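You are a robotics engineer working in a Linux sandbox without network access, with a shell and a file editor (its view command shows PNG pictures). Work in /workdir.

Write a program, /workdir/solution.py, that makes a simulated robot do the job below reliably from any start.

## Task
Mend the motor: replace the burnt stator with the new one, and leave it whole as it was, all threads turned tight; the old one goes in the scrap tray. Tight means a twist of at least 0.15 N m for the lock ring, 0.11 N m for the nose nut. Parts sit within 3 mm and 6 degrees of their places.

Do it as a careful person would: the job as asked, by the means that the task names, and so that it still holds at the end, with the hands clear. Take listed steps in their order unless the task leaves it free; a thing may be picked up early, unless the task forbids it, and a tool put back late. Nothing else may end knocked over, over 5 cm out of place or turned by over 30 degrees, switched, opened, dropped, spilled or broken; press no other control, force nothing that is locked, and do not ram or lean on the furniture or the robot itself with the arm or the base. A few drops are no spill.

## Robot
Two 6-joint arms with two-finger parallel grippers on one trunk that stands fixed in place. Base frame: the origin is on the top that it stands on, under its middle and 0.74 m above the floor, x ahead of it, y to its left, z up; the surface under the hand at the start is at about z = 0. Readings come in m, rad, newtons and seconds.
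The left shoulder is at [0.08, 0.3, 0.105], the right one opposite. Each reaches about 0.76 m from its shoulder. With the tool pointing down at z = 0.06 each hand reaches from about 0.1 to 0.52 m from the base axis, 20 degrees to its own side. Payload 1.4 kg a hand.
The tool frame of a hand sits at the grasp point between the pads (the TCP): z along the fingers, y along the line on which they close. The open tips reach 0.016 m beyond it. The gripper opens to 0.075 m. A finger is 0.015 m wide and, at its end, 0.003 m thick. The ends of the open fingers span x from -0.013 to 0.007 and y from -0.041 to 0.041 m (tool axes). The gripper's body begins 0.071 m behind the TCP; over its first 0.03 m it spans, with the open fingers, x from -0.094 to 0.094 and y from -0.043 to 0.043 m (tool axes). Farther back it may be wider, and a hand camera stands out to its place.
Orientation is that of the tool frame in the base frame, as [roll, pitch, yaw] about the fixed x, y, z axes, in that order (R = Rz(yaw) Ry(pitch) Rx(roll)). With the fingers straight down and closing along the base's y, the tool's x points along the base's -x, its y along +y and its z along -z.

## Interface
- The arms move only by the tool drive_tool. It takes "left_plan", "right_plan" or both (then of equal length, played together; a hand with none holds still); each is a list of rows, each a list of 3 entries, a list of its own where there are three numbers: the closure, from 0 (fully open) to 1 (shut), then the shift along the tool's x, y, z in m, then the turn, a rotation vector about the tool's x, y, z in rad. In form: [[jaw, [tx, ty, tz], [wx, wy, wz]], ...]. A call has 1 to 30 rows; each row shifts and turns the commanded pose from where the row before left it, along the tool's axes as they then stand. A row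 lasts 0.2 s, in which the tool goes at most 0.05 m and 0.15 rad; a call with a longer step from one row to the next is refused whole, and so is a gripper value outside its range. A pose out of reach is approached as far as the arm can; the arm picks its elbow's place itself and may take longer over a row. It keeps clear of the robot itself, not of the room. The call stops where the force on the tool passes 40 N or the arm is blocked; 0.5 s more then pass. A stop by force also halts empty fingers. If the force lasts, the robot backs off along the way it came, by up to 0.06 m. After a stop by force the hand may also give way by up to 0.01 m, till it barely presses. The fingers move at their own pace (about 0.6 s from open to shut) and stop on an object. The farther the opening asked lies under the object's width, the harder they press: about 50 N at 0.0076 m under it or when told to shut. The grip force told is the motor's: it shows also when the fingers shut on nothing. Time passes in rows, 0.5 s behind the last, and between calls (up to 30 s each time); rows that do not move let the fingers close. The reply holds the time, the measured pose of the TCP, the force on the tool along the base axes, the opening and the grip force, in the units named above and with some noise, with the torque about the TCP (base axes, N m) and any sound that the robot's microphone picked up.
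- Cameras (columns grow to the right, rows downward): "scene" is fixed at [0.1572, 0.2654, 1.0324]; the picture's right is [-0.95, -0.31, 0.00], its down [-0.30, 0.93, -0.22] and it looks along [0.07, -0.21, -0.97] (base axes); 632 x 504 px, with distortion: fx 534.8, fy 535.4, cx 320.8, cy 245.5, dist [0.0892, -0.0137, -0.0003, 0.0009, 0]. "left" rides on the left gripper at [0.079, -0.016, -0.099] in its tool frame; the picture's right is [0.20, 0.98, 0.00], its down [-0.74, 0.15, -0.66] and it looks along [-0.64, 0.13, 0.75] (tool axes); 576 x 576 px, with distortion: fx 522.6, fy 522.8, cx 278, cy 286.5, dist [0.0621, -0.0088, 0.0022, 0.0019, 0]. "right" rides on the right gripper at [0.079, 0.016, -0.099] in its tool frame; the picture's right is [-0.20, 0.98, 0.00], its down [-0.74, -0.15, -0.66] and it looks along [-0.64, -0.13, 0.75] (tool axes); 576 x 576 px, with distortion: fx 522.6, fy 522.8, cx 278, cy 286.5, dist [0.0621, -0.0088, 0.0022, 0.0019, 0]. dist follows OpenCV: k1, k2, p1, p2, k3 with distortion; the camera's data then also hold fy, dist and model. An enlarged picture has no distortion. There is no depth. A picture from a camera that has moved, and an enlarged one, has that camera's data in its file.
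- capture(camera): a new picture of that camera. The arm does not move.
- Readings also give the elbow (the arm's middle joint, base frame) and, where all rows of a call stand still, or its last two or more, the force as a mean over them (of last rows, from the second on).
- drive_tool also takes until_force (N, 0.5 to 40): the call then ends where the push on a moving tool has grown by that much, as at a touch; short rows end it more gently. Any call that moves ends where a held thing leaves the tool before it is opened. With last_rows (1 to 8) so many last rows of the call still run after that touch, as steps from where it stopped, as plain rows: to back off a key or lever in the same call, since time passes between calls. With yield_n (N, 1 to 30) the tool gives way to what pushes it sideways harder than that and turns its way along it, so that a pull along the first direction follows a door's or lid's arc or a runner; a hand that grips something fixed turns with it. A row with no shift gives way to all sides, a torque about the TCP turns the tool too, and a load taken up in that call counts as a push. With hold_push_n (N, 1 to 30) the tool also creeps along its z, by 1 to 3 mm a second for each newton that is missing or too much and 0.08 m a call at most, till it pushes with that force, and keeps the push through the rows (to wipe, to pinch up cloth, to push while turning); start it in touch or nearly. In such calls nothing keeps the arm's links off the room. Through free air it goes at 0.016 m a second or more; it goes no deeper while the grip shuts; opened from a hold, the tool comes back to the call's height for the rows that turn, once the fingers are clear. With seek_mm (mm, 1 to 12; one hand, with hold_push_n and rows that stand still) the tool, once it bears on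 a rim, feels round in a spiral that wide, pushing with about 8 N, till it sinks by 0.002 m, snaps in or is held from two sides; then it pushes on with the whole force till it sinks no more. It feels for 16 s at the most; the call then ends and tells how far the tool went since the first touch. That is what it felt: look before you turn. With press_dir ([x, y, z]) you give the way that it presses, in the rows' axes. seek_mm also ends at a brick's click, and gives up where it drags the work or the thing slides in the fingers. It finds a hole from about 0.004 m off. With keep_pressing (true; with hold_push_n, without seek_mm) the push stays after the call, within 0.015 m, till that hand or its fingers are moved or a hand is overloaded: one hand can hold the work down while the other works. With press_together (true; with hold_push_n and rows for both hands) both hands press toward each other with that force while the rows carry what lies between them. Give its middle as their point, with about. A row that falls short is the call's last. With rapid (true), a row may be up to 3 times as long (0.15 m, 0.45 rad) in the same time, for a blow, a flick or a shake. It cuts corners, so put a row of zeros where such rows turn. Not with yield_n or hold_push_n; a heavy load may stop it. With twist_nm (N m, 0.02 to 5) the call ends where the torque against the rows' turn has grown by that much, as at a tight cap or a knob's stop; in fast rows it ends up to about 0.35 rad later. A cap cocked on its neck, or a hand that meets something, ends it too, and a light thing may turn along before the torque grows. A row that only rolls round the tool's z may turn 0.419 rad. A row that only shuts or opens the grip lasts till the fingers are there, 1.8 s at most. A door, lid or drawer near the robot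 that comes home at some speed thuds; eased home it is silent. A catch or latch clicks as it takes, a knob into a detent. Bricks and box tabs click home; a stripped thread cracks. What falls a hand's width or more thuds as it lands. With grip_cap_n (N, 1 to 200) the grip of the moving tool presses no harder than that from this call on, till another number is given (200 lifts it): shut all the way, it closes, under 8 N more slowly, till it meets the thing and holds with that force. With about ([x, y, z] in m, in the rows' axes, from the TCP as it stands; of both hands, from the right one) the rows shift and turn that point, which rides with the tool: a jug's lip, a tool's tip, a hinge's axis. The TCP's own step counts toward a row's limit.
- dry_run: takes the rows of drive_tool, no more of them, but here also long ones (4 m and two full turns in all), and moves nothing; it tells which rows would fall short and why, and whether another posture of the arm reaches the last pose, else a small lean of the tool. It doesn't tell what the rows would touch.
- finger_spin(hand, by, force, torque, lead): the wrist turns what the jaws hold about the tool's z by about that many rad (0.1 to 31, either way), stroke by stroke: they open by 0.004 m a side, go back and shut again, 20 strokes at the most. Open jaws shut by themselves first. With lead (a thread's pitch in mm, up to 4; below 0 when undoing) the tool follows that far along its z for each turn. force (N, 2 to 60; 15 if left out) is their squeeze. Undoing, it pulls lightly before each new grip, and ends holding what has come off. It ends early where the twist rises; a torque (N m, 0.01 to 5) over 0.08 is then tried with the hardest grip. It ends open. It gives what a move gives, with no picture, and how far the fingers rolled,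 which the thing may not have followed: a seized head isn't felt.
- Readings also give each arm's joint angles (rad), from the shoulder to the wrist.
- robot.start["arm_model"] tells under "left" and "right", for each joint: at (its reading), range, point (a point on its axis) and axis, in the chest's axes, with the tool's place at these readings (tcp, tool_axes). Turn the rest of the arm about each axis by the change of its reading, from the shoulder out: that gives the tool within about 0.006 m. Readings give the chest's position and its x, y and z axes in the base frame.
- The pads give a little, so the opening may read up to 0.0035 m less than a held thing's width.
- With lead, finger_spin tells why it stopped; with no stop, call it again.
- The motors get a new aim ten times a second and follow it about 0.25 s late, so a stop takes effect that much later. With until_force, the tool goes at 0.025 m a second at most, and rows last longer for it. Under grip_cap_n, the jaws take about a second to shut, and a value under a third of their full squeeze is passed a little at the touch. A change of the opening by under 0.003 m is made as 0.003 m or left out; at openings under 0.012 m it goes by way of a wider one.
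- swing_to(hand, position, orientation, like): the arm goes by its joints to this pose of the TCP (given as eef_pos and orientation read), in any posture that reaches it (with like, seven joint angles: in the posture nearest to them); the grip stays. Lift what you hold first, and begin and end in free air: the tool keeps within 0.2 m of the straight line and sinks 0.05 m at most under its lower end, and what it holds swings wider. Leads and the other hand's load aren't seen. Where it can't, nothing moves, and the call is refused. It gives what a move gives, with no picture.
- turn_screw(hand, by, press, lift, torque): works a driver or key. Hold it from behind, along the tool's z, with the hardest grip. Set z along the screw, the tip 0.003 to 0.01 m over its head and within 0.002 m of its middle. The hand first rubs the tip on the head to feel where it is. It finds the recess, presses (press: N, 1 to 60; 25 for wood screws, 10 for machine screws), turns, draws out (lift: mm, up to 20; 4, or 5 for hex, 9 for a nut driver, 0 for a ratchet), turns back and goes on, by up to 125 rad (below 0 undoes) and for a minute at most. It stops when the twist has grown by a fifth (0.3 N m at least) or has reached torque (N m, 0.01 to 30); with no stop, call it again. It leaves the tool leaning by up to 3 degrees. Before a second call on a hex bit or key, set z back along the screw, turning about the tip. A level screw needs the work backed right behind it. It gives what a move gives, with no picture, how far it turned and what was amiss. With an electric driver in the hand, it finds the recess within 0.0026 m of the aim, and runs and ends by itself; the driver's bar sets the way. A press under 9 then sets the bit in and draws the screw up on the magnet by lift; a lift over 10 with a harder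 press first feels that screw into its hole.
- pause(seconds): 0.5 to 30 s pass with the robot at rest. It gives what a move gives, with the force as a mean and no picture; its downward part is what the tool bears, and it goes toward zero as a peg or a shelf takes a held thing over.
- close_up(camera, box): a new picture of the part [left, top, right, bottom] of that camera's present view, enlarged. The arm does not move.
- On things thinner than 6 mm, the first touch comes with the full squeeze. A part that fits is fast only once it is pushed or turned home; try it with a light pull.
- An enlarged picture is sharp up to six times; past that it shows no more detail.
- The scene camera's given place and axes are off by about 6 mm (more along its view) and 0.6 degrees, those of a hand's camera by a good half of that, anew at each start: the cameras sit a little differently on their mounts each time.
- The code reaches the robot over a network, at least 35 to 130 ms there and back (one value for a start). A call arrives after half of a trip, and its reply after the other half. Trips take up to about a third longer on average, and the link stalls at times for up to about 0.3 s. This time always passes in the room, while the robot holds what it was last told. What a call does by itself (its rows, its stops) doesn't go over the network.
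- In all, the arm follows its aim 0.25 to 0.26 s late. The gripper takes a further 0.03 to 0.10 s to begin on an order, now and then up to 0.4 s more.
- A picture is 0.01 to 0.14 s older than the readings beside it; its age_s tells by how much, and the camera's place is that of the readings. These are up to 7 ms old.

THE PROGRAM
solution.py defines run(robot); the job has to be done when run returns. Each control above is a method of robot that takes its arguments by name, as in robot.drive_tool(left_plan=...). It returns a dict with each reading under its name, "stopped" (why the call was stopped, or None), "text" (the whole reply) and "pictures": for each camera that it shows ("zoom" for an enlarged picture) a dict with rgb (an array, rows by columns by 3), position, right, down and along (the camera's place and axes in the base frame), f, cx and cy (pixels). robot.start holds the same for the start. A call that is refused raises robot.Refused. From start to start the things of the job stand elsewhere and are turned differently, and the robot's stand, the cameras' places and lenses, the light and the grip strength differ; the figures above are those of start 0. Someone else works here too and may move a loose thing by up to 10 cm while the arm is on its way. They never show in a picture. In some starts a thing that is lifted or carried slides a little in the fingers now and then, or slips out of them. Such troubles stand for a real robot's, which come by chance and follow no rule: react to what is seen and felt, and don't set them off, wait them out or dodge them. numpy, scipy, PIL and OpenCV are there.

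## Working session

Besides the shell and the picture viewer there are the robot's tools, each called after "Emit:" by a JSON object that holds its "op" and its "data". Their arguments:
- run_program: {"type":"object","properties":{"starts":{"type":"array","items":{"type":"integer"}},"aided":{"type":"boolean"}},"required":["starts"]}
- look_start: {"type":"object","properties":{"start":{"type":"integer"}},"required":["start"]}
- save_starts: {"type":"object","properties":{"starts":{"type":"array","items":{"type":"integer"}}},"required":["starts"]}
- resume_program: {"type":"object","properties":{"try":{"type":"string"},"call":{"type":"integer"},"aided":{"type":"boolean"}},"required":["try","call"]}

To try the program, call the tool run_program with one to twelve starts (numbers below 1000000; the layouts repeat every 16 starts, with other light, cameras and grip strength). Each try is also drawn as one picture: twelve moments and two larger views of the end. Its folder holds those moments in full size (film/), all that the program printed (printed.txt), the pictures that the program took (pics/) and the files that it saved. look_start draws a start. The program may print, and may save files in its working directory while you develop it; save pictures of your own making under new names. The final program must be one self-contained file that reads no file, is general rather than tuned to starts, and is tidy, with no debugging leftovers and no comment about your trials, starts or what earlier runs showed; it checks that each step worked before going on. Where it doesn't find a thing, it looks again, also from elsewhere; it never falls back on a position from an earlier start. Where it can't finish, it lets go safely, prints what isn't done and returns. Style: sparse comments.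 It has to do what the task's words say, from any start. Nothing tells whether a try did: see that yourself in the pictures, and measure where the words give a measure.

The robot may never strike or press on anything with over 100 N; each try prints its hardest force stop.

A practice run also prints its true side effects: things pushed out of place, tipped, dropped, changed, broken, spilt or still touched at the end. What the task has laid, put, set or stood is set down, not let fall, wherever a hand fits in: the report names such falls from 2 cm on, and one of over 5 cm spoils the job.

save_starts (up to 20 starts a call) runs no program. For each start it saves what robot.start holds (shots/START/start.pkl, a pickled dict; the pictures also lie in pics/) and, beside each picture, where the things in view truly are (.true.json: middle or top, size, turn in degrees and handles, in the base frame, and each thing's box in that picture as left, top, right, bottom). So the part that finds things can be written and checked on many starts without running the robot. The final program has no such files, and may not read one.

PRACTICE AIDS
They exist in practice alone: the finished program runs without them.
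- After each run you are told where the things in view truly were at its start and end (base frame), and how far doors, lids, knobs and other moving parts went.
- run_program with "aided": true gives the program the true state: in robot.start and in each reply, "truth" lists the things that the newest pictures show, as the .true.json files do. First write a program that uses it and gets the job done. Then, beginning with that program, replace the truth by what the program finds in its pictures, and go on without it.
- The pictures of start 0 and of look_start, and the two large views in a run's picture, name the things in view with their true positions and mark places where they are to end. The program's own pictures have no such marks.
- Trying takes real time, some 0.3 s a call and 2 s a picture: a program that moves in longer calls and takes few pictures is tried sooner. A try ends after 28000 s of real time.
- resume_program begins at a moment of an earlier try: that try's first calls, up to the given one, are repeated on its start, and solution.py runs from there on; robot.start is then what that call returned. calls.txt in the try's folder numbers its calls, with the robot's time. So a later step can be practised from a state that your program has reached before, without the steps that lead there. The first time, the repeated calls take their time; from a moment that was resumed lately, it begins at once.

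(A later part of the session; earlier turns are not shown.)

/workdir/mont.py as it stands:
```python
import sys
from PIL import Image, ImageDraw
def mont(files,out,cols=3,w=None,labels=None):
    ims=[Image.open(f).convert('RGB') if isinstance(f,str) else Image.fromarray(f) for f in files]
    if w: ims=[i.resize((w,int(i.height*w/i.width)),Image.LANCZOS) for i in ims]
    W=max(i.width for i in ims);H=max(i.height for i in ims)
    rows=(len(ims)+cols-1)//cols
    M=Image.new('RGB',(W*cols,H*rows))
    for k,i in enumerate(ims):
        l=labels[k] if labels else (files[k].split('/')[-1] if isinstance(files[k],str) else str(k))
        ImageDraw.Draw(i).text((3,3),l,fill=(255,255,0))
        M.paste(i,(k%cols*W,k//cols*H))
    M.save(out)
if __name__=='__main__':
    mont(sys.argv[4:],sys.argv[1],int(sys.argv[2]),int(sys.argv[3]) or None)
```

View /workdir/tmp/m.png

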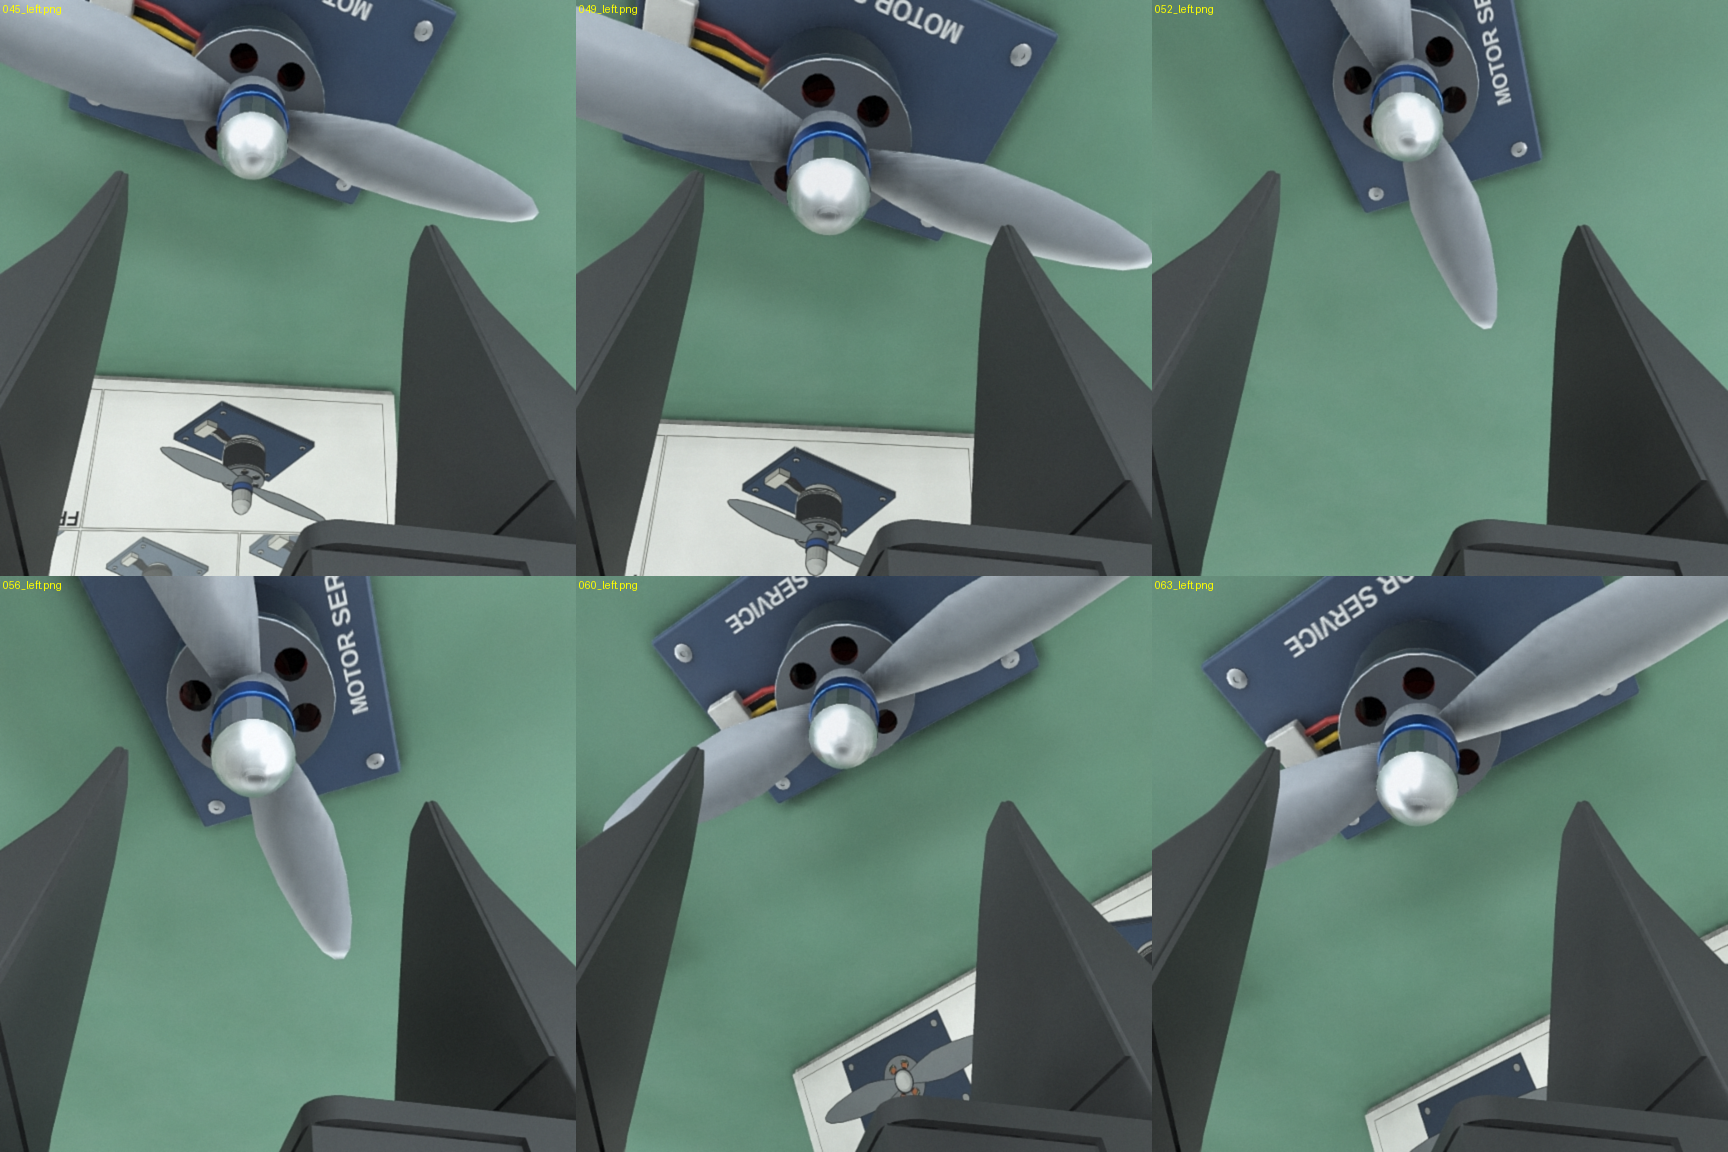

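View /workdir/runs/004_start0/film.png

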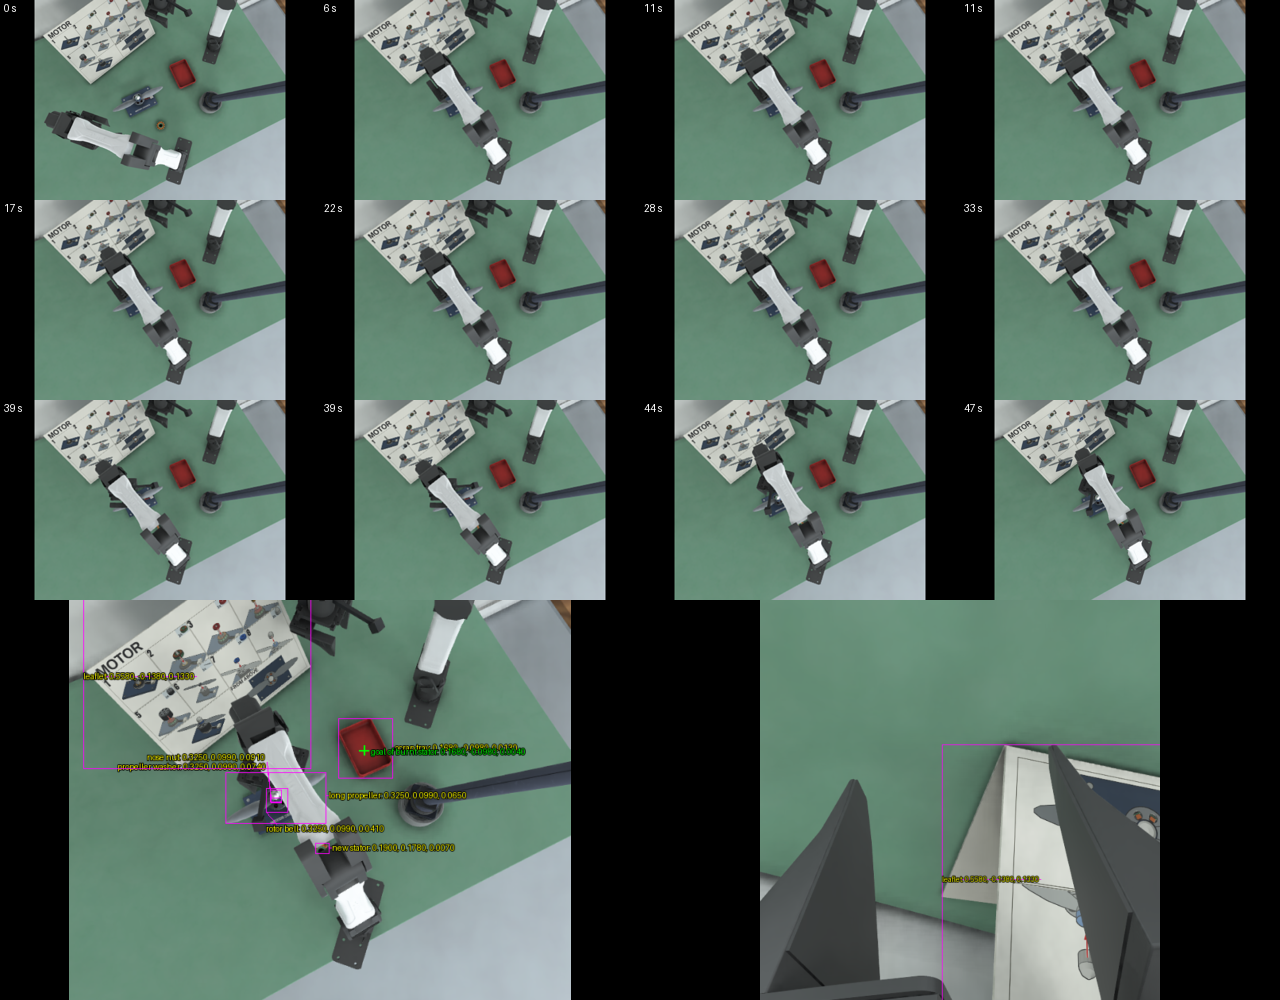

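```bash
cd /workdir; cat > solution.py <<'E'
import numpy as np, time, pickle
from scipy.spatial.transform import Rotation as Rot
def pose(r,h='left'):
    return np.array(r[h+'_eef_pos']),Rot.from_euler('xyz',r[h+'_orientation']).as_matrix()
def down(yaw,lean=0):
    return Rot.from_euler('z',yaw).as_matrix()@Rot.from_euler('y',-lean).as_matrix()@np.diag([-1.,1,-1])
def run(robot):
    r=robot.start
    log=[]
    def go(p,R,jaw=0,n=None,**k):
        nonlocal r
        p0,R0=pose(r)
        w=Rot.from_matrix(R0.T@R).as_rotvec()
        n=n or int(max(1,np.ceil(np.linalg.norm(p-p0)/0.03),np.ceil(np.linalg.norm(w)/0.14)))
        rows=[]
        for i in range(n):
            Ri=R0@Rot.from_rotvec(w*i/n).as_matrix()
            rows.append([jaw,list(Ri.T@(p-p0)/n),list(w/n)])
        r=robot.drive_tool(left_plan=rows,**k)
        p1,R1=pose(r)
        print('go',np.round(p,3),'err mm',np.round((p1-p)*1e3,1),'deg',np.round(np.degrees(Rot.from_matrix(R1@R.T).as_rotvec()),2),r['left_contact_force'],r['left_joint angles'],r['stopped'])
    def shot():
        q=robot.capture(camera='left')['pictures']['left']
        log.append(({k:v for k,v in r.items() if k not in('pictures','text','truth')},q))
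    m=np.array([t['centre'] for t in r['truth'] if t['name']=='nose nut'][0]);m[2]=0
    az=np.arctan2(m[1]-0.3,m[0]-0.06)
    go(pose(r)[0]+[0,0,0.03],pose(r)[1])
    for dy in(0,0.7,1.4,-0.7,-1.4,0):
        yaw=az+dy
        u=np.array([np.cos(yaw),np.sin(yaw),0])
        for back,z in((0.07,0.145),(0.035,0.135),(0,0.125)):
            go(m-back*u+[0,0,z],down(yaw));go(m-back*u+[0,0,z],down(yaw))
            shot()
    pickle.dump((robot.start['arm_model'],m,log),open('log.pkl','wb'))
E
```

```text
(no output)
```

Emit:
{"op": "run_program", "data": {"starts": [0,4,7], "aided": true}}

```text
start 0: the program ran to its end; ended at 45 s after 55 calls; force stops 0; side effects: none; picture: runs/005_start0/film.png
truly, at the start (base frame, m): new stator middle [0.19, 0.178, 0.007], turned 155.0 degrees; rotor bell middle [0.325, 0.099, 0.041], turned -135.0 degrees; long propeller middle [0.325, 0.099, 0.065], turned -135.0 degrees; propeller washer middle [0.325, 0.099, 0.074], turned -135.0 degrees; nose nut middle [0.325, 0.099, 0.091], turned -135.0 degrees; burnt stator middle [0.325, 0.099, 0.029], turned -135.0 degrees; scrap tray top [0.168, -0.098, 0.004], turned -47.0 degrees; scrap tray middle [0.168, -0.098, 0.013], turned -47.0 degrees; leaflet middle [0.558, -0.138, 0.133], turned -121.0 degrees
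truly, at the end (base frame, m): rotor bell middle [0.325, 0.099, 0.041], turned -135.0 degrees; long propeller middle [0.325, 0.099, 0.065], turned -135.0 degrees; propeller washer middle [0.325, 0.099, 0.074], turned -135.0 degrees; lock ring middle [0.325, 0.099, 0.04], turned -135.0 degrees; nose nut middle [0.325, 0.099, 0.091], turned -135.0 degrees; burnt stator middle [0.325, 0.099, 0.029], turned -135.0 degrees; scrap tray top [0.168, -0.098, 0.004], turned -47.0 degrees; scrap tray middle [0.168, -0.098, 0.013], turned -47.0 degrees; leaflet middle [0.558, -0.138, 0.133], turned -121.0 degrees
45] err mm [2.7 0.9 0.3] deg [-0.12 -0.24  0.59] [3.1, -1.8, 1.7] [0.586, 0.162, 0.0, 1.571, 1.405, 1.571, -0.752] None
go [0.31  0.167 0.145] err mm [-0.4  0.4 -0.5] deg [-0.01  0.03 -0.1 ] [1.3, 0.0, 0.4] [0.595, 0.157, 0.0, 1.58, 1.407, 1.571, -0.756] None
go [0.317 0.133 0.135] err mm [-1.6  2.4  2.1] deg [-0.01  0.03 -0.33] [-5.0, 3.5, -3.0] [0.663, 0.248, 0.0, 1.497, 1.396, 1.569, -0.691] None
go [0.317 0.133 0.135] err mm [-1.1 -0.7 -0.3] deg [0.07 0.23 0.08] [-1.5, 1.8, -1.0] [0.67, 0.262, 0.0, 1.491, 1.393, 1.571, -0.679] None
go [0.325 0.099 0.125] err mm [1.2 0.5 0.9] deg [-0.1  -0.06  0.08] [-3.2, 3.4, -2.7] [0.723, 0.372, 0.0, 1.379, 1.391, 1.569, -0.625] None
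go [0.325 0.099 0.125] err mm [-0.1 -1.3  0.9] deg [-0.1  -0.06  0.08] [-0.2, 1.3, -0.8] [0.73, 0.372, 0.0, 1.379, 1.389, 1.569, -0.618] None
go [0.357 0.161 0.145] err mm [ 2.2 -3.7 -1.9] deg [-0.02 -0.03 -0.21] [1.5, -2.5, 0.8] [0.578, 0.236, 0.0, 1.491, 1.415, 1.571, -1.477] None
go [0.357 0.161 0.145] err mm [-0.5 -0.2 -0.6] deg [ 0.04  0.08 -0.33] [2.3, -1.1, -0.4] [0.572, 0.222, 0.0, 1.503, 1.421, 1.571, -1.482] None
go [0.341 0.13  0.135] err mm [0.4 3.4 3.3] deg [-0.2  -0.13  0.19] [0.7, 0.1, 1.6] [0.667, 0.229, 0.0, 1.517, 1.393, 1.571, -1.379] None
go [0.341 0.13  0.135] err mm [-1.7 -0.2 -1.2] deg [-0.02 -0.03  0.08] [-2.4, 3.8, -2.1] [0.679, 0.234, 0.0, 1.529, 1.379, 1.571, -1.368] None
go [0.325 0.099 0.125] err mm [ 0.1  2.5 -0.3] deg [0.28 0.28 0.19] [-2.3, 1.3, -0.6] [0.77, 0.271, 0.0, 1.518, 1.36, 1.569, -1.276] None
go [0.325 0.099 0.125] err mm [-0.6 -1.9 -0.3] deg [ 0.02  0.03 -0.33] [0.0, 0.3, -0.7] [0.78, 0.274, 0.0, 1.515, 1.353, 1.571, -1.272] None
go [0.269 0.141 0.145] err mm [ 3.1 -3.8 -2.1] deg [-0.1  -0.28 -0.44] [4.2, -3.4, 1.2] [0.654, 0.147, 0.0, 1.597, 1.393, 1.573, -0.002] None
go [0.269 0.141 0.145] err mm [-1.4  0.9  0.1] deg [0.25 0.17 0.08] [4.1, -2.6, 1.9] [0.651, 0.131, 0.0, 1.606, 1.408, 1.573, 0.003] None
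go [0.297 0.12  0.135] err mm [-2.   2.5  1.3] deg [0.25 0.17 0.3 ] [-3.6, 2.1, -1.8] [0.648, 0.26, 0.0, 1.487, 1.4, 1.571, 0.002] None
go [0.297 0.12  0.135] err mm [ 0.3 -1.6  0.3] deg [-0.21 -0.13 -0.04] [2.8, -1.4, 1.7] [0.651, 0.267, 0.0, 1.48, 1.391, 1.569, 0.0] None
go [0.325 0.099 0.125] err mm [ 0.2  0.6 -0.4] deg [-0.33 -0.4   0.08] [-4.3, 3.4, -2.8] [0.648, 0.4, 0.0, 1.344, 1.389, 1.571, 0.0] None
go [0.325 0.099 0.125] err mm [ 1.3 -0.3 -0.4] deg [-0.08 -0.16  0.08] [-1.4, 1.7, -1.2] [0.648, 0.41, 0.0, 1.328, 1.398, 1.571, 0.0] None

start 4: the program ran to its end; ended at 44 s after 55 calls; force stops 0; side effects: none; picture: runs/005_start4/film.png
truly, at the start (base frame, m): new stator middle [0.454, 0.113, 0.007], turned -35.0 degrees; rotor bell middle [0.325, 0.17, 0.041], turned -135.0 degrees; long propeller middle [0.325, 0.17, 0.065], turned -135.0 degrees; propeller washer middle [0.325, 0.17, 0.074], turned -135.0 degrees; nose nut middle [0.325, 0.17, 0.091], turned -135.0 degrees; burnt stator middle [0.325, 0.17, 0.029], turned -135.0 degrees; scrap tray top [0.226, 0.024, 0.004], turned -69.0 degrees; scrap tray middle [0.226, 0.024, 0.013], turned -69.0 degrees; leaflet middle [0.602, -0.117, 0.133], turned -135.0 degrees
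truly, at the end (base frame, m): new stator middle [0.454, 0.113, 0.007], turned -35.0 degrees; rotor bell middle [0.325, 0.17, 0.041], turned -135.0 degrees; long propeller middle [0.325, 0.17, 0.065], turned -135.0 degrees; propeller washer middle [0.325, 0.17, 0.074], turned -135.0 degrees; lock ring middle [0.325, 0.17, 0.04], turned -135.0 degrees; nose nut middle [0.325, 0.17, 0.091], turned -135.0 degrees; burnt stator middle [0.325, 0.17, 0.029], turned -135.0 degrees; scrap tray top [0.226, 0.024, 0.004], turned -69.0 degrees; scrap tray middle [0.226, 0.024, 0.013], turned -69.0 degrees; leaflet middle [0.602, -0.117, 0.133], turned -135.0 degrees
 2.6  0.9 -1.2] deg [0.18 0.43 0.43] [1.8, -0.5, 0.0] [0.387, 0.031, 0.0, 1.721, 1.398, 1.571, -0.761] None
go [0.297 0.234 0.145] err mm [-1.1  0.5 -0.2] deg [-0.01  0.02 -0.37] [2.3, 0.1, 0.6] [0.396, 0.01, 0.0, 1.738, 1.393, 1.571, -0.766] None
go [0.311 0.202 0.135] err mm [-1.3  1.2  0.2] deg [ 0.07  0.13 -0.43] [-1.6, 2.1, -0.5] [0.475, 0.11, 0.0, 1.67, 1.365, 1.571, -0.689] None
go [0.311 0.202 0.135] err mm [ 0.1 -0.1  0.1] deg [ 0.12  0.01 -0.14] [-0.8, 1.4, -1.0] [0.476, 0.115, 0.0, 1.663, 1.363, 1.571, -0.682] None
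go [0.325 0.17  0.125] err mm [-0.1  1.5  1. ] deg [-0.4  -0.08  0.54] [-3.9, 4.2, -2.7] [0.534, 0.215, 0.0, 1.581, 1.34, 1.566, -0.613] None
go [0.325 0.17  0.125] err mm [ 1.2 -1.7 -0.2] deg [-0.11 -0.02  0.03] [-1.1, 0.7, -0.7] [0.545, 0.227, 0.0, 1.571, 1.342, 1.569, -0.611] None
go [0.345 0.237 0.145] err mm [ 1. -3.  1.] deg [ 0.1  -0.66 -0.38] [3.3, -2.3, 1.2] [0.38, 0.075, 0.0, 1.667, 1.391, 1.576, -1.482] None
go [0.345 0.237 0.145] err mm [0.  0.5 0.3] deg [-0.03 -0.09  0.26] [4.1, -2.7, 3.3] [0.367, 0.075, 0.0, 1.667, 1.398, 1.571, -1.487] None
go [0.335 0.204 0.135] err mm [-2.   1.6  1.7] deg [0.07 0.25 0.14] [-4.0, 2.4, -2.3] [0.483, 0.089, 0.0, 1.686, 1.372, 1.571, -1.368] None
go [0.335 0.204 0.135] err mm [-0.4  0.5 -0.4] deg [0.07 0.25 0.03] [-0.5, 1.5, 0.8] [0.485, 0.096, 0.0, 1.686, 1.365, 1.569, -1.372] None
go [0.325 0.17  0.125] err mm [ 0.9  0.7 -1.8] deg [ 0.17  0.58 -0.37] [-3.0, 2.6, -3.2] [0.593, 0.136, 0.0, 1.686, 1.328, 1.567, -1.269] None
go [0.325 0.17  0.125] err mm [ 1.5 -2.3 -1. ] deg [-0.22 -0.15  0.03] [2.0, -0.4, -1.0] [0.6, 0.133, 0.0, 1.688, 1.316, 1.569, -1.253] None
go [0.262 0.201 0.145] err mm [ 0.  -1.2 -0.6] deg [-0.2  -0.48 -0.49] [3.3, -1.1, 2.5] [0.461, -0.016, 0.0, 1.763, 1.386, 1.571, -0.003] None
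go [0.262 0.201 0.145] err mm [-2.1  0.9  0. ] deg [0.21 0.22 0.03] [-0.4, -0.2, -0.9] [0.457, -0.014, 0.0, 1.763, 1.398, 1.573, 0.003] None
go [0.294 0.185 0.135] err mm [-1.3  1.6  1. ] deg [0.26 0.32 0.54] [-4.0, 1.3, -1.7] [0.452, 0.12, 0.0, 1.655, 1.374, 1.573, 0.005] None
go [0.294 0.185 0.135] err mm [0.5 0.3 0.7] deg [-0.07 -0.22  0.14] [-0.9, 0.1, -0.7] [0.456, 0.12, 0.0, 1.655, 1.363, 1.571, 0.002] None
go [0.325 0.17  0.125] err mm [-0.5 -1.1 -1.6] deg [-0.12 -0.2  -0.09] [-5.6, 2.3, -2.5] [0.461, 0.255, 0.0, 1.543, 1.34, 1.571, 0.003] None
go [0.325 0.17  0.125] err mm [ 1.1 -0.4 -0.5] deg [-0.15 -0.25  0.14] [-0.9, 0.7, -0.4] [0.456, 0.257, 0.0, 1.536, 1.344, 1.571, 0.002] None

start 7: the program ran to its end; ended at 37 s after 55 calls; force stops 0; side effects: none; picture: runs/005_start7/film.png
truly, at the start (base frame, m): new stator middle [0.433, -0.046, 0.007], turned 9.0 degrees; rotor bell middle [0.45, 0.09, 0.041], turned 180.0 degrees; long propeller middle [0.45, 0.09, 0.065], turned -180.0 degrees; propeller washer middle [0.45, 0.09, 0.074], turned -180.0 degrees; nose nut middle [0.45, 0.09, 0.091], turned 180.0 degrees; scrap tray top [0.22, 0.01, 0.004], turned -180.0 degrees; leaflet middle [0.557, -0.281, 0.133], turned -175.0 degrees; scrap tray middle [0.22, 0.01, 0.013], turned -180.0 degrees
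truly, at the end (base frame, m): new stator middle [0.433, -0.046, 0.007], turned 9.0 degrees; rotor bell middle [0.45, 0.09, 0.041], turned 180.0 degrees; long propeller middle [0.45, 0.09, 0.065], turned -180.0 degrees; propeller washer middle [0.45, 0.09, 0.074], turned -180.0 degrees; lock ring middle [0.45, 0.09, 0.04], turned -180.0 degrees; nose nut middle [0.45, 0.09, 0.091], turned 180.0 degrees; burnt stator middle [0.45, 0.09, 0.029], turned -180.0 degrees; scrap tray top [0.22, 0.01, 0.004], turned -180.0 degrees; scrap tray middle [0.22, 0.01, 0.013], turned -180.0 degrees; leaflet middle [0.557, -0.281, 0.133], turned -175.0 degrees
.0, 0.873, 1.534, 1.576, 0.909] None
go [0.424 0.155 0.145] err mm [ -3.8 -57.6 -19.3] deg [-2.15 -0.96 87.61] [-2.3, 0.8, -0.2] [0.438, 0.7, 0.0, 0.869, 1.536, 1.573, 0.773] None
go [0.437 0.123 0.135] err mm [-16.3 -20.8  -9.9] deg [-2.49 -1.12 79.75] [-6.3, 2.3, -3.0] [0.438, 0.703, 0.0, 0.866, 1.529, 1.569, 0.637] None
go [0.437 0.123 0.135] err mm [-15.2 -18.  -10. ] deg [-2.69 -1.19 71.78] [-1.5, 0.9, -0.8] [0.443, 0.716, 0.0, 0.845, 1.532, 1.567, 0.501] None
go [0.45  0.09  0.125] err mm [-28.2  14.9  -2.2] deg [-2.58 -1.33 67.87] [-2.4, 0.9, -1.3] [0.449, 0.721, 0.0, 0.845, 1.529, 1.569, 0.44] None
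go [0.45  0.09  0.125] err mm [-26.7  12.9  -3.2] deg [-2.84 -1.36 64.14] [-3.1, 2.1, -0.3] [0.456, 0.737, 0.0, 0.82, 1.534, 1.566, 0.382] None
go [0.472 0.156 0.145] err mm [-47.  -48.9 -23.2] deg [-3.53 -0.5  96.96] [-2.8, 0.9, -1.3] [0.456, 0.742, 0.0, 0.812, 1.534, 1.564, 0.253] None
go [0.472 0.156 0.145] err mm [-45.6 -44.1 -23. ] deg [-3.52 -0.63 89.35] [-1.4, 1.4, -1.2] [0.457, 0.742, 0.0, 0.812, 1.534, 1.562, 0.124] None
go [0.461 0.123 0.135] err mm [-32.5  -9.3 -13.1] deg [-3.71 -0.68 81.79] [-6.6, 3.0, -2.8] [0.463, 0.745, 0.0, 0.805, 1.534, 1.557, -0.003] None
go [0.461 0.123 0.135] err mm [-29.7  -7.8 -12.8] deg [-3.86 -0.89 74.69] [0.5, 0.1, 0.7] [0.468, 0.747, 0.0, 0.799, 1.532, 1.555, -0.122] None
go [0.45  0.09  0.125] err mm [-18.6  23.6  -3.9] deg [-3.93 -0.83 67.08] [-0.4, 0.1, 0.2] [0.483, 0.747, 0.0, 0.803, 1.529, 1.552, -0.239] None
go [0.45  0.09  0.125] err mm [-17.3  21.5  -4. ] deg [-3.98 -0.89 59.47] [0.0, 1.0, 0.8] [0.497, 0.749, 0.0, 0.801, 1.527, 1.548, -0.358] None
go [0.388 0.123 0.145] err mm [ 21.4  -6.3 -17.8] deg [ -1.29  -1.56 -10.93] [3.9, -2.0, 1.1] [0.499, 0.672, 0.0, 0.909, 1.527, 1.56, -0.185] None
go [0.388 0.123 0.145] err mm [ 15.1  -4.3 -14. ] deg [-1.2  -1.28 -8.64] [2.3, -1.1, 1.6] [0.497, 0.648, 0.0, 0.937, 1.529, 1.56, -0.147] None
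go [0.419 0.107 0.135] err mm [-14.9  12.8  -3.8] deg [-0.96 -1.36 -7.49] [-4.4, 2.0, -3.3] [0.494, 0.648, 0.0, 0.935, 1.529, 1.566, -0.129] None
go [0.419 0.107 0.135] err mm [-14.7  11.3  -1.8] deg [-1.09 -1.69 -7.08] [-4.6, 2.7, -2.4] [0.497, 0.651, 0.0, 0.92, 1.536, 1.566, -0.119] None
go [0.45  0.09  0.125] err mm [-44.5  27.4   6.7] deg [-1.24 -1.73 -6.8 ] [-2.5, 2.1, -1.1] [0.497, 0.654, 0.0, 0.92, 1.531, 1.566, -0.115] None
go [0.45  0.09  0.125] err mm [-41.9  26.1   4.6] deg [-1.23 -1.74 -6.  ] [-6.8, 2.9, -3.1] [0.496, 0.668, 0.0, 0.908, 1.531, 1.566, -0.103] None
```

```bash
cd /workdir; ls runs; ls runs/005_start0; python3 mont.py tmp/m.png 6 320 runs/005_start0/pics/0[0-9][0-9]_left.png; tail -40 runs/*_start7/printed.txt
```

```text
002_start0
003_start14
004_start0
005_start0
005_start4
005_start7
calls.txt
film
film.png
log.pkl
pics
printed.txt
solution.py
go [0.397 0.296 0.155] err mm [-1.6  0.4 -3.7] deg [-0.  -0.4  0. ] [3.1, 0.0, 0.4] [0.007, 0.443, 0.0, 1.176, 1.527, 1.566, 0.007] None
go [0.388 0.123 0.145] err mm [  6.7 156.4   7.2] deg [-0.23  0.36 25.52] [-1.4, 0.3, -2.5] [0.058, 0.443, 0.0, 1.173, 1.531, 1.566, 0.007] None
go [0.388 0.123 0.145] err mm [-1.9 33.  -1. ] deg [-0.41 -0.25  5.52] [-5.0, 3.2, -2.5] [0.41, 0.525, 0.0, 1.082, 1.529, 1.566, 0.014] None
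go [0.419 0.107 0.135] err mm [-27.4  43.1   6.6] deg [-0.54 -0.38  4.89] [-2.6, 1.8, -1.8] [0.421, 0.555, 0.0, 1.044, 1.531, 1.566, 0.014] None
go [0.419 0.107 0.135] err mm [-23.6  35.5   3.9] deg [-0.49 -0.78  4.03] [-2.5, 1.6, -1.6] [0.438, 0.581, 0.0, 1.014, 1.531, 1.569, 0.012] None
go [0.45  0.09  0.125] err mm [-49.3  47.4  11. ] deg [-0.46 -0.98  3.63] [-1.0, 1.8, 0.0] [0.443, 0.607, 0.0, 0.983, 1.531, 1.571, 0.012] None
go [0.45  0.09  0.125] err mm [-46.8  44.5   9.2] deg [-0.57 -1.19  3.4 ] [-2.5, 2.1, 0.2] [0.449, 0.621, 0.0, 0.965, 1.532, 1.571, 0.012] None
go [0.381 0.076 0.145] err mm [ 16.2  46.3 -10.6] deg [ -0.28  -1.32 -30.12] [2.3, -0.1, 0.3] [0.468, 0.621, 0.0, 0.965, 1.531, 1.571, 0.148] None
go [0.381 0.076 0.145] err mm [ 11.6  35.9 -10.9] deg [ -0.42  -1.1  -22.21] [1.0, -0.3, 0.3] [0.48, 0.621, 0.0, 0.969, 1.532, 1.571, 0.298] None
go [0.416 0.083 0.135] err mm [-21.2  25.4   0. ] deg [ -0.55  -1.52 -18.84] [-7.3, 3.4, -3.7] [0.48, 0.623, 0.0, 0.962, 1.531, 1.571, 0.358] None
go [0.416 0.083 0.135] err mm [-19.2  20.9  -0.7] deg [ -0.37  -1.81 -15.51] [-6.5, 3.7, -3.9] [0.485, 0.634, 0.0, 0.946, 1.531, 1.576, 0.421] None
go [0.45  0.09  0.125] err mm [-50.8  13.1   6.2] deg [ -0.46  -1.77 -14.2 ] [-1.9, 1.0, -1.0] [0.48, 0.642, 0.0, 0.942, 1.525, 1.574, 0.436] None
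go [0.45  0.09  0.125] err mm [-47.4  11.    5.1] deg [ -0.44  -1.83 -13.22] [-1.9, 1.6, -1.3] [0.478, 0.66, 0.0, 0.92, 1.529, 1.574, 0.454] None
go [0.407 0.035 0.145] err mm [ -3.   62.6 -14.9] deg [  0.12  -2.13 -49.82] [-7.6, 3.3, -3.9] [0.48, 0.663, 0.0, 0.913, 1.529, 1.574, 0.517] None
go [0.407 0.035 0.145] err mm [ -3.1  55.2 -14.5] deg [ -0.05  -2.28 -42.21] [0.9, 0.1, 1.2] [0.483, 0.663, 0.0, 0.913, 1.527, 1.574, 0.653] None
go [0.428 0.062 0.135] err mm [-22.9  22.5  -4.2] deg [ -0.17  -2.3  -35.22] [-1.9, 2.2, -0.5] [0.483, 0.665, 0.0, 0.909, 1.529, 1.574, 0.775] None
go [0.428 0.062 0.135] err mm [-19.   18.4  -5.4] deg [ -0.27  -1.97 -28.23] [2.6, -2.1, 0.9] [0.478, 0.675, 0.0, 0.897, 1.534, 1.574, 0.892] None
go [0.45  0.09  0.125] err mm [-32.3  -7.3   3. ] deg [ -0.37  -2.16 -21.53] [4.3, -2.8, 2.1] [0.459, 0.682, 0.0, 0.89, 1.529, 1.576, 0.99] None
go [0.45  0.09  0.125] err mm [-27.8  -5.9   0.4] deg [ -0.25  -1.89 -17.63] [4.0, -1.9, 2.1] [0.449, 0.693, 0.0, 0.885, 1.531, 1.576, 1.047] None
go [0.424 0.155 0.145] err mm [ -2.4 -65.  -19.3] deg [-2.2  -0.96 95.05] [6.3, -3.3, 4.0] [0.445, 0.698, 0.0, 0.873, 1.534, 1.576, 0.909] None
go [0.424 0.155 0.145] err mm [ -3.8 -57.6 -19.3] deg [-2.15 -0.96 87.61] [-2.3, 0.8, -0.2] [0.438, 0.7, 0.0, 0.869, 1.536, 1.573, 0.773] None
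go [0.437 0.123 0.135] err mm [-16.3 -20.8  -9.9] deg [-2.49 -1.12 79.75] [-6.3, 2.3, -3.0] [0.438, 0.703, 0.0, 0.866, 1.529, 1.569, 0.637] None
go [0.437 0.123 0.135] err mm [-15.2 -18.  -10. ] deg [-2.69 -1.19 71.78] [-1.5, 0.9, -0.8] [0.443, 0.716, 0.0, 0.845, 1.532, 1.567, 0.501] None
go [0.45  0.09  0.125] err mm [-28.2  14.9  -2.2] deg [-2.58 -1.33 67.87] [-2.4, 0.9, -1.3] [0.449, 0.721, 0.0, 0.845, 1.529, 1.569, 0.44] None
go [0.45  0.09  0.125] err mm [-26.7  12.9  -3.2] deg [-2.84 -1.36 64.14] [-3.1, 2.1, -0.3] [0.456, 0.737, 0.0, 0.82, 1.534, 1.566, 0.382] None
go [0.472 0.156 0.145] err mm [-47.  -48.9 -23.2] deg [-3.53 -0.5  96.96] [-2.8, 0.9, -1.3] [0.456, 0.742, 0.0, 0.812, 1.534, 1.564, 0.253] None
go [0.472 0.156 0.145] err mm [-45.6 -44.1 -23. ] deg [-3.52 -0.63 89.35] [-1.4, 1.4, -1.2] [0.457, 0.742, 0.0, 0.812, 1.534, 1.562, 0.124] None
go [0.461 0.123 0.135] err mm [-32.5  -9.3 -13.1] deg [-3.71 -0.68 81.79] [-6.6, 3.0, -2.8] [0.463, 0.745, 0.0, 0.805, 1.534, 1.557, -0.003] None
go [0.461 0.123 0.135] err mm [-29.7  -7.8 -12.8] deg [-3.86 -0.89 74.69] [0.5, 0.1, 0.7] [0.468, 0.747, 0.0, 0.799, 1.532, 1.555, -0.122] None
go [0.45  0.09  0.125] err mm [-18.6  23.6  -3.9] deg [-3.93 -0.83 67.08] [-0.4, 0.1, 0.2] [0.483, 0.747, 0.0, 0.803, 1.529, 1.552, -0.239] None
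go [0.45  0.09  0.125] err mm [-17.3  21.5  -4. ] deg [-3.98 -0.89 59.47] [0.0, 1.0, 0.8] [0.497, 0.749, 0.0, 0.801, 1.527, 1.548, -0.358] None
go [0.388 0.123 0.145] err mm [ 21.4  -6.3 -17.8] deg [ -1.29  -1.56 -10.93] [3.9, -2.0, 1.1] [0.499, 0.672, 0.0, 0.909, 1.527, 1.56, -0.185] None
go [0.388 0.123 0.145] err mm [ 15.1  -4.3 -14. ] deg [-1.2  -1.28 -8.64] [2.3, -1.1, 1.6] [0.497, 0.648, 0.0, 0.937, 1.529, 1.56, -0.147] None
go [0.419 0.107 0.135] err mm [-14.9  12.8  -3.8] deg [-0.96 -1.36 -7.49] [-4.4, 2.0, -3.3] [0.494, 0.648, 0.0, 0.935, 1.529, 1.566, -0.129] None
go [0.419 0.107 0.135] err mm [-14.7  11.3  -1.8] deg [-1.09 -1.69 -7.08] [-4.6, 2.7, -2.4] [0.497, 0.651, 0.0, 0.92, 1.536, 1.566, -0.119] None
go [0.45  0.09  0.125] err mm [-44.5  27.4   6.7] deg [-1.24 -1.73 -6.8 ] [-2.5, 2.1, -1.1] [0.497, 0.654, 0.0, 0.92, 1.531, 1.566, -0.115] None
go [0.45  0.09  0.125] err mm [-41.9  26.1   4.6] deg [-1.23 -1.74 -6.  ] [-6.8, 2.9, -3.1] [0.496, 0.668, 0.0, 0.908, 1.531, 1.566, -0.103] None
```

View /workdir/tmp/m.png

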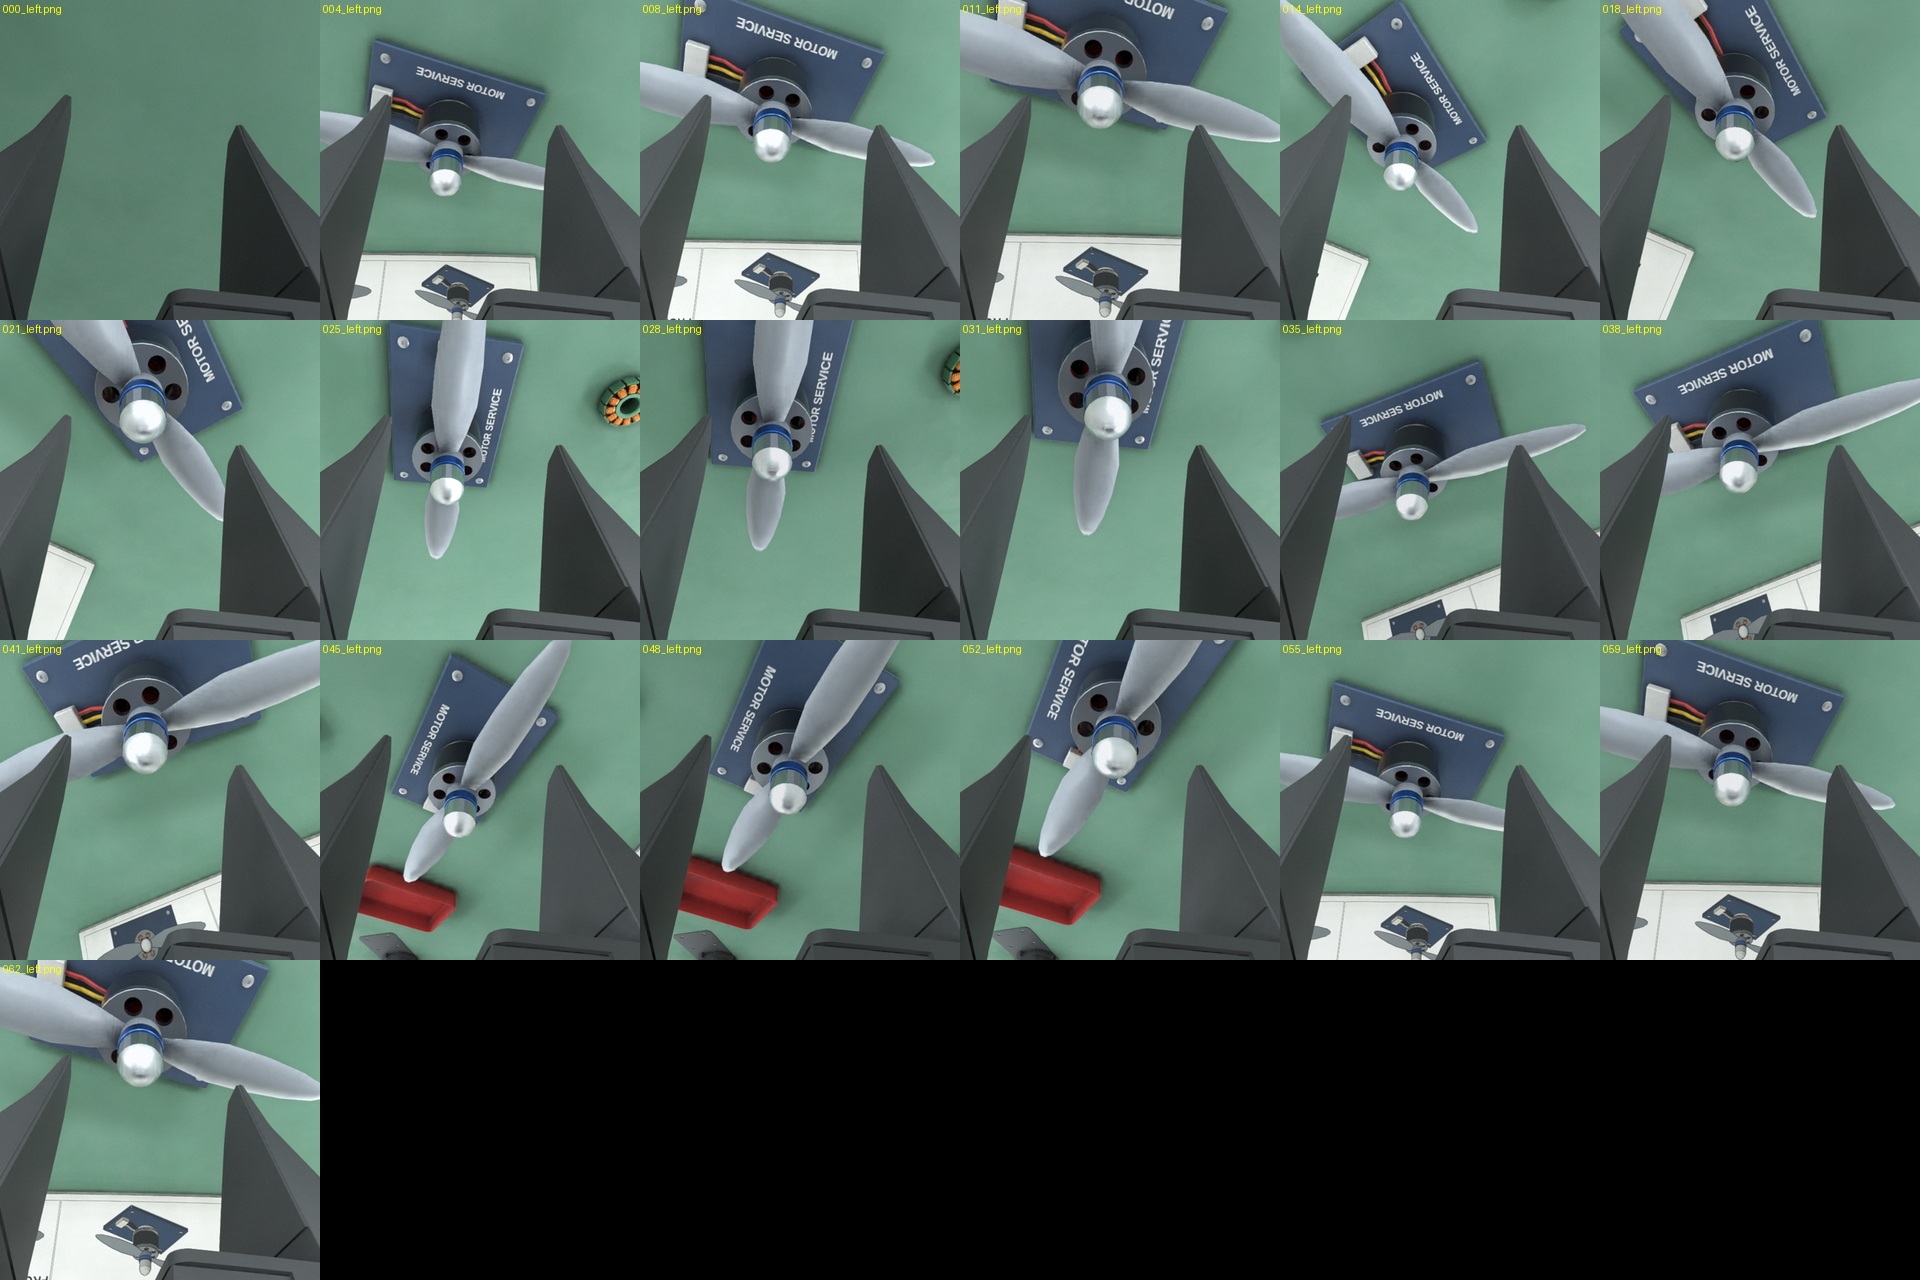

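```bash
cd /workdir; cat > kin0.py <<'E'
import numpy as np,pickle
from scipy.spatial.transform import Rotation as Rot
J=[0,1,3,4,5,6]
class Kin:
    def __init__(s,m,chest=(0,0,0.105)):
        s.at=np.array(m['at'])[J];s.rng=np.array(m['range'])[J];s.pt=np.array(m['point'])[J]+chest
        s.ax=np.array(m['axis'])[J];s.ax/=np.linalg.norm(s.ax,axis=1)[:,None]
        s.tcp=np.array(m['tcp'])+chest;s.R0=Rot.from_matrix(np.array(m['tool_axes']).T).as_matrix()
    def fk(s,q):
        R=np.eye(3);t=np.zeros(3);ax=[];pt=[]
        for i in range(6):
            ax.append(R@s.ax[i]);pt.append(R@s.pt[i]+t)
            Ri=Rot.from_rotvec(s.ax[i]*(q[i]-s.at[i])).as_matrix()
            t=t+R@(s.pt[i]-Ri@s.pt[i]);R=R@Ri
        p=R@s.tcp+t;ax=np.array(ax);pt=np.array(pt)
        return p,R@s.R0,np.vstack([np.cross(ax,p-pt).T,ax.T])
    def ik(s,p,R,q=None):
        q=np.array(s.at if q is None else q,float)
        for i in range(60):
            a,B,Jm=s.fk(q);e=np.r_[p-a,Rot.from_matrix(R@B.T).as_rotvec()]
            if abs(e).max()<1e-5:return q
            d=np.linalg.solve(Jm.T@Jm+1e-5*np.eye(6),Jm.T@e);q=q+d*min(1,0.4/abs(d).max())
        return None
def down(yaw): return Rot.from_euler('z',yaw).as_matrix()@np.diag([-1.,1,-1])
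if __name__=='__main__':
    am,m,log=pickle.load(open('runs/005_start0/log.pkl','rb'))
    k=Kin(am['left'])
    for r,q in log[::3]:
        p,R,_=k.fk(np.array(r['left_joint angles'])[J])
        print(np.round((p-r['left_eef_pos'])*1e3,1),np.round(np.degrees(Rot.from_matrix(R@Rot.from_euler('xyz',r['left_orientation']).as_matrix().T).as_rotvec()),2))
    np.set_printoptions(linewidth=200,suppress=True)
    print('max z by radius and roll, tool down')
    for rad in(0.2,0.25,0.3,0.33,0.36,0.39,0.42,0.443,0.48,0.51):
        out=[]
        for dy in np.radians([0,30,60,75,90,105,120]):
            best=0;q=None
            for z in np.arange(0.01,0.2,0.002):
                q2=k.ik(np.array([0.06+rad,0.3,z]),down(dy),q)
                if q2 is not None:
                    q=q2
                    if (q>k.rng[:,0]).all() and (q<k.rng[:,1]).all():best=z
            out.append(best)
        print(rad,np.round(out,3))
E
python3 kin0.py
```

```text
[-0.1  0.   0. ] [-0.03 -0.02  0.04]
[ 0.3 -0.1  0.3] [-0.1  -0.15 -0.03]
[-0.1 -0.1  0.4] [-0.05 -0.04 -0.03]
[-0.2  0.3 -0.3] [ 0.09  0.08 -0.02]
[-0.2  0.2 -0.5] [0.1  0.13 0.04]
[ 0.1 -0.3  0.2] [-0.03 -0.09 -0.02]
max z by radius and roll, tool down
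0.2 [0.178 0.178 0.176 0.174 0.172 0.168 0.166]
0.25 [0.178 0.178 0.18  0.18  0.178 0.178 0.176]
0.3 [0.168 0.17  0.172 0.174 0.176 0.178 0.178]
0.33 [0.156 0.158 0.164 0.168 0.17  0.174 0.176]
0.36 [0.14  0.144 0.152 0.156 0.162 0.166 0.168]
0.39 [0.12  0.124 0.134 0.14  0.148 0.154 0.158]
0.42 [0.09  0.096 0.112 0.12  0.128 0.136 0.144]
0.443 [0.062 0.068 0.088 0.1   0.11  0.12  0.128]
0.48 [0.    0.    0.032 0.052 0.068 0.084 0.096]
0.51 [0.    0.    0.    0.    0.014 0.038 0.058]
```

Emit:
{"op": "save_starts", "data": {"starts": [16,17,18,19,20,21,22,23,24,25,26,27,28,29,30,31,39,55,1007,999991]}}

```text
shots/16: start.pkl, pics/000_scene.true.json, pics/000_right.true.json, pics/000_left.true.json
shots/17: start.pkl, pics/000_scene.true.json, pics/000_right.true.json, pics/000_left.true.json
shots/18: start.pkl, pics/000_scene.true.json, pics/000_right.true.json, pics/000_left.true.json
shots/19: start.pkl, pics/000_scene.true.json, pics/000_right.true.json, pics/000_left.true.json
shots/20: start.pkl, pics/000_scene.true.json, pics/000_right.true.json, pics/000_left.true.json
shots/21: start.pkl, pics/000_scene.true.json, pics/000_right.true.json, pics/000_left.true.json
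shots/22: start.pkl, pics/000_scene.true.json, pics/000_right.true.json, pics/000_left.true.json
shots/23: start.pkl, pics/000_scene.true.json, pics/000_right.true.json, pics/000_left.true.json
shots/24: start.pkl, pics/000_scene.true.json, pics/000_right.true.json, pics/000_left.true.json
shots/25: start.pkl, pics/000_scene.true.json, pics/000_right.true.json, pics/000_left.true.json
shots/26: start.pkl, pics/000_scene.true.json, pics/000_right.true.json, pics/000_left.true.json
shots/27: start.pkl, pics/000_scene.true.json, pics/000_right.true.json, pics/000_left.true.json
shots/28: start.pkl, pics/000_scene.true.json, pics/000_right.true.json, pics/000_left.true.json
shots/29: start.pkl, pics/000_scene.true.json, pics/000_right.true.json, pics/000_left.true.json
shots/30: start.pkl, pics/000_scene.true.json, pics/000_right.true.json, pics/000_left.true.json
shots/31: start.pkl, pics/000_scene.true.json, pics/000_right.true.json, pics/000_left.true.json
shots/39: start.pkl, pics/000_scene.true.json, pics/000_right.true.json, pics/000_left.true.json
shots/55: start.pkl, pics/000_scene.true.json, pics/000_right.true.json, pics/000_left.true.json
shots/1007: start.pkl, pics/000_scene.true.json, pics/000_right.true.json, pics/000_left.true.json
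shots/999991: start.pkl, pics/000_scene.true.json, pics/000_right.true.json, pics/000_left.true.json
```

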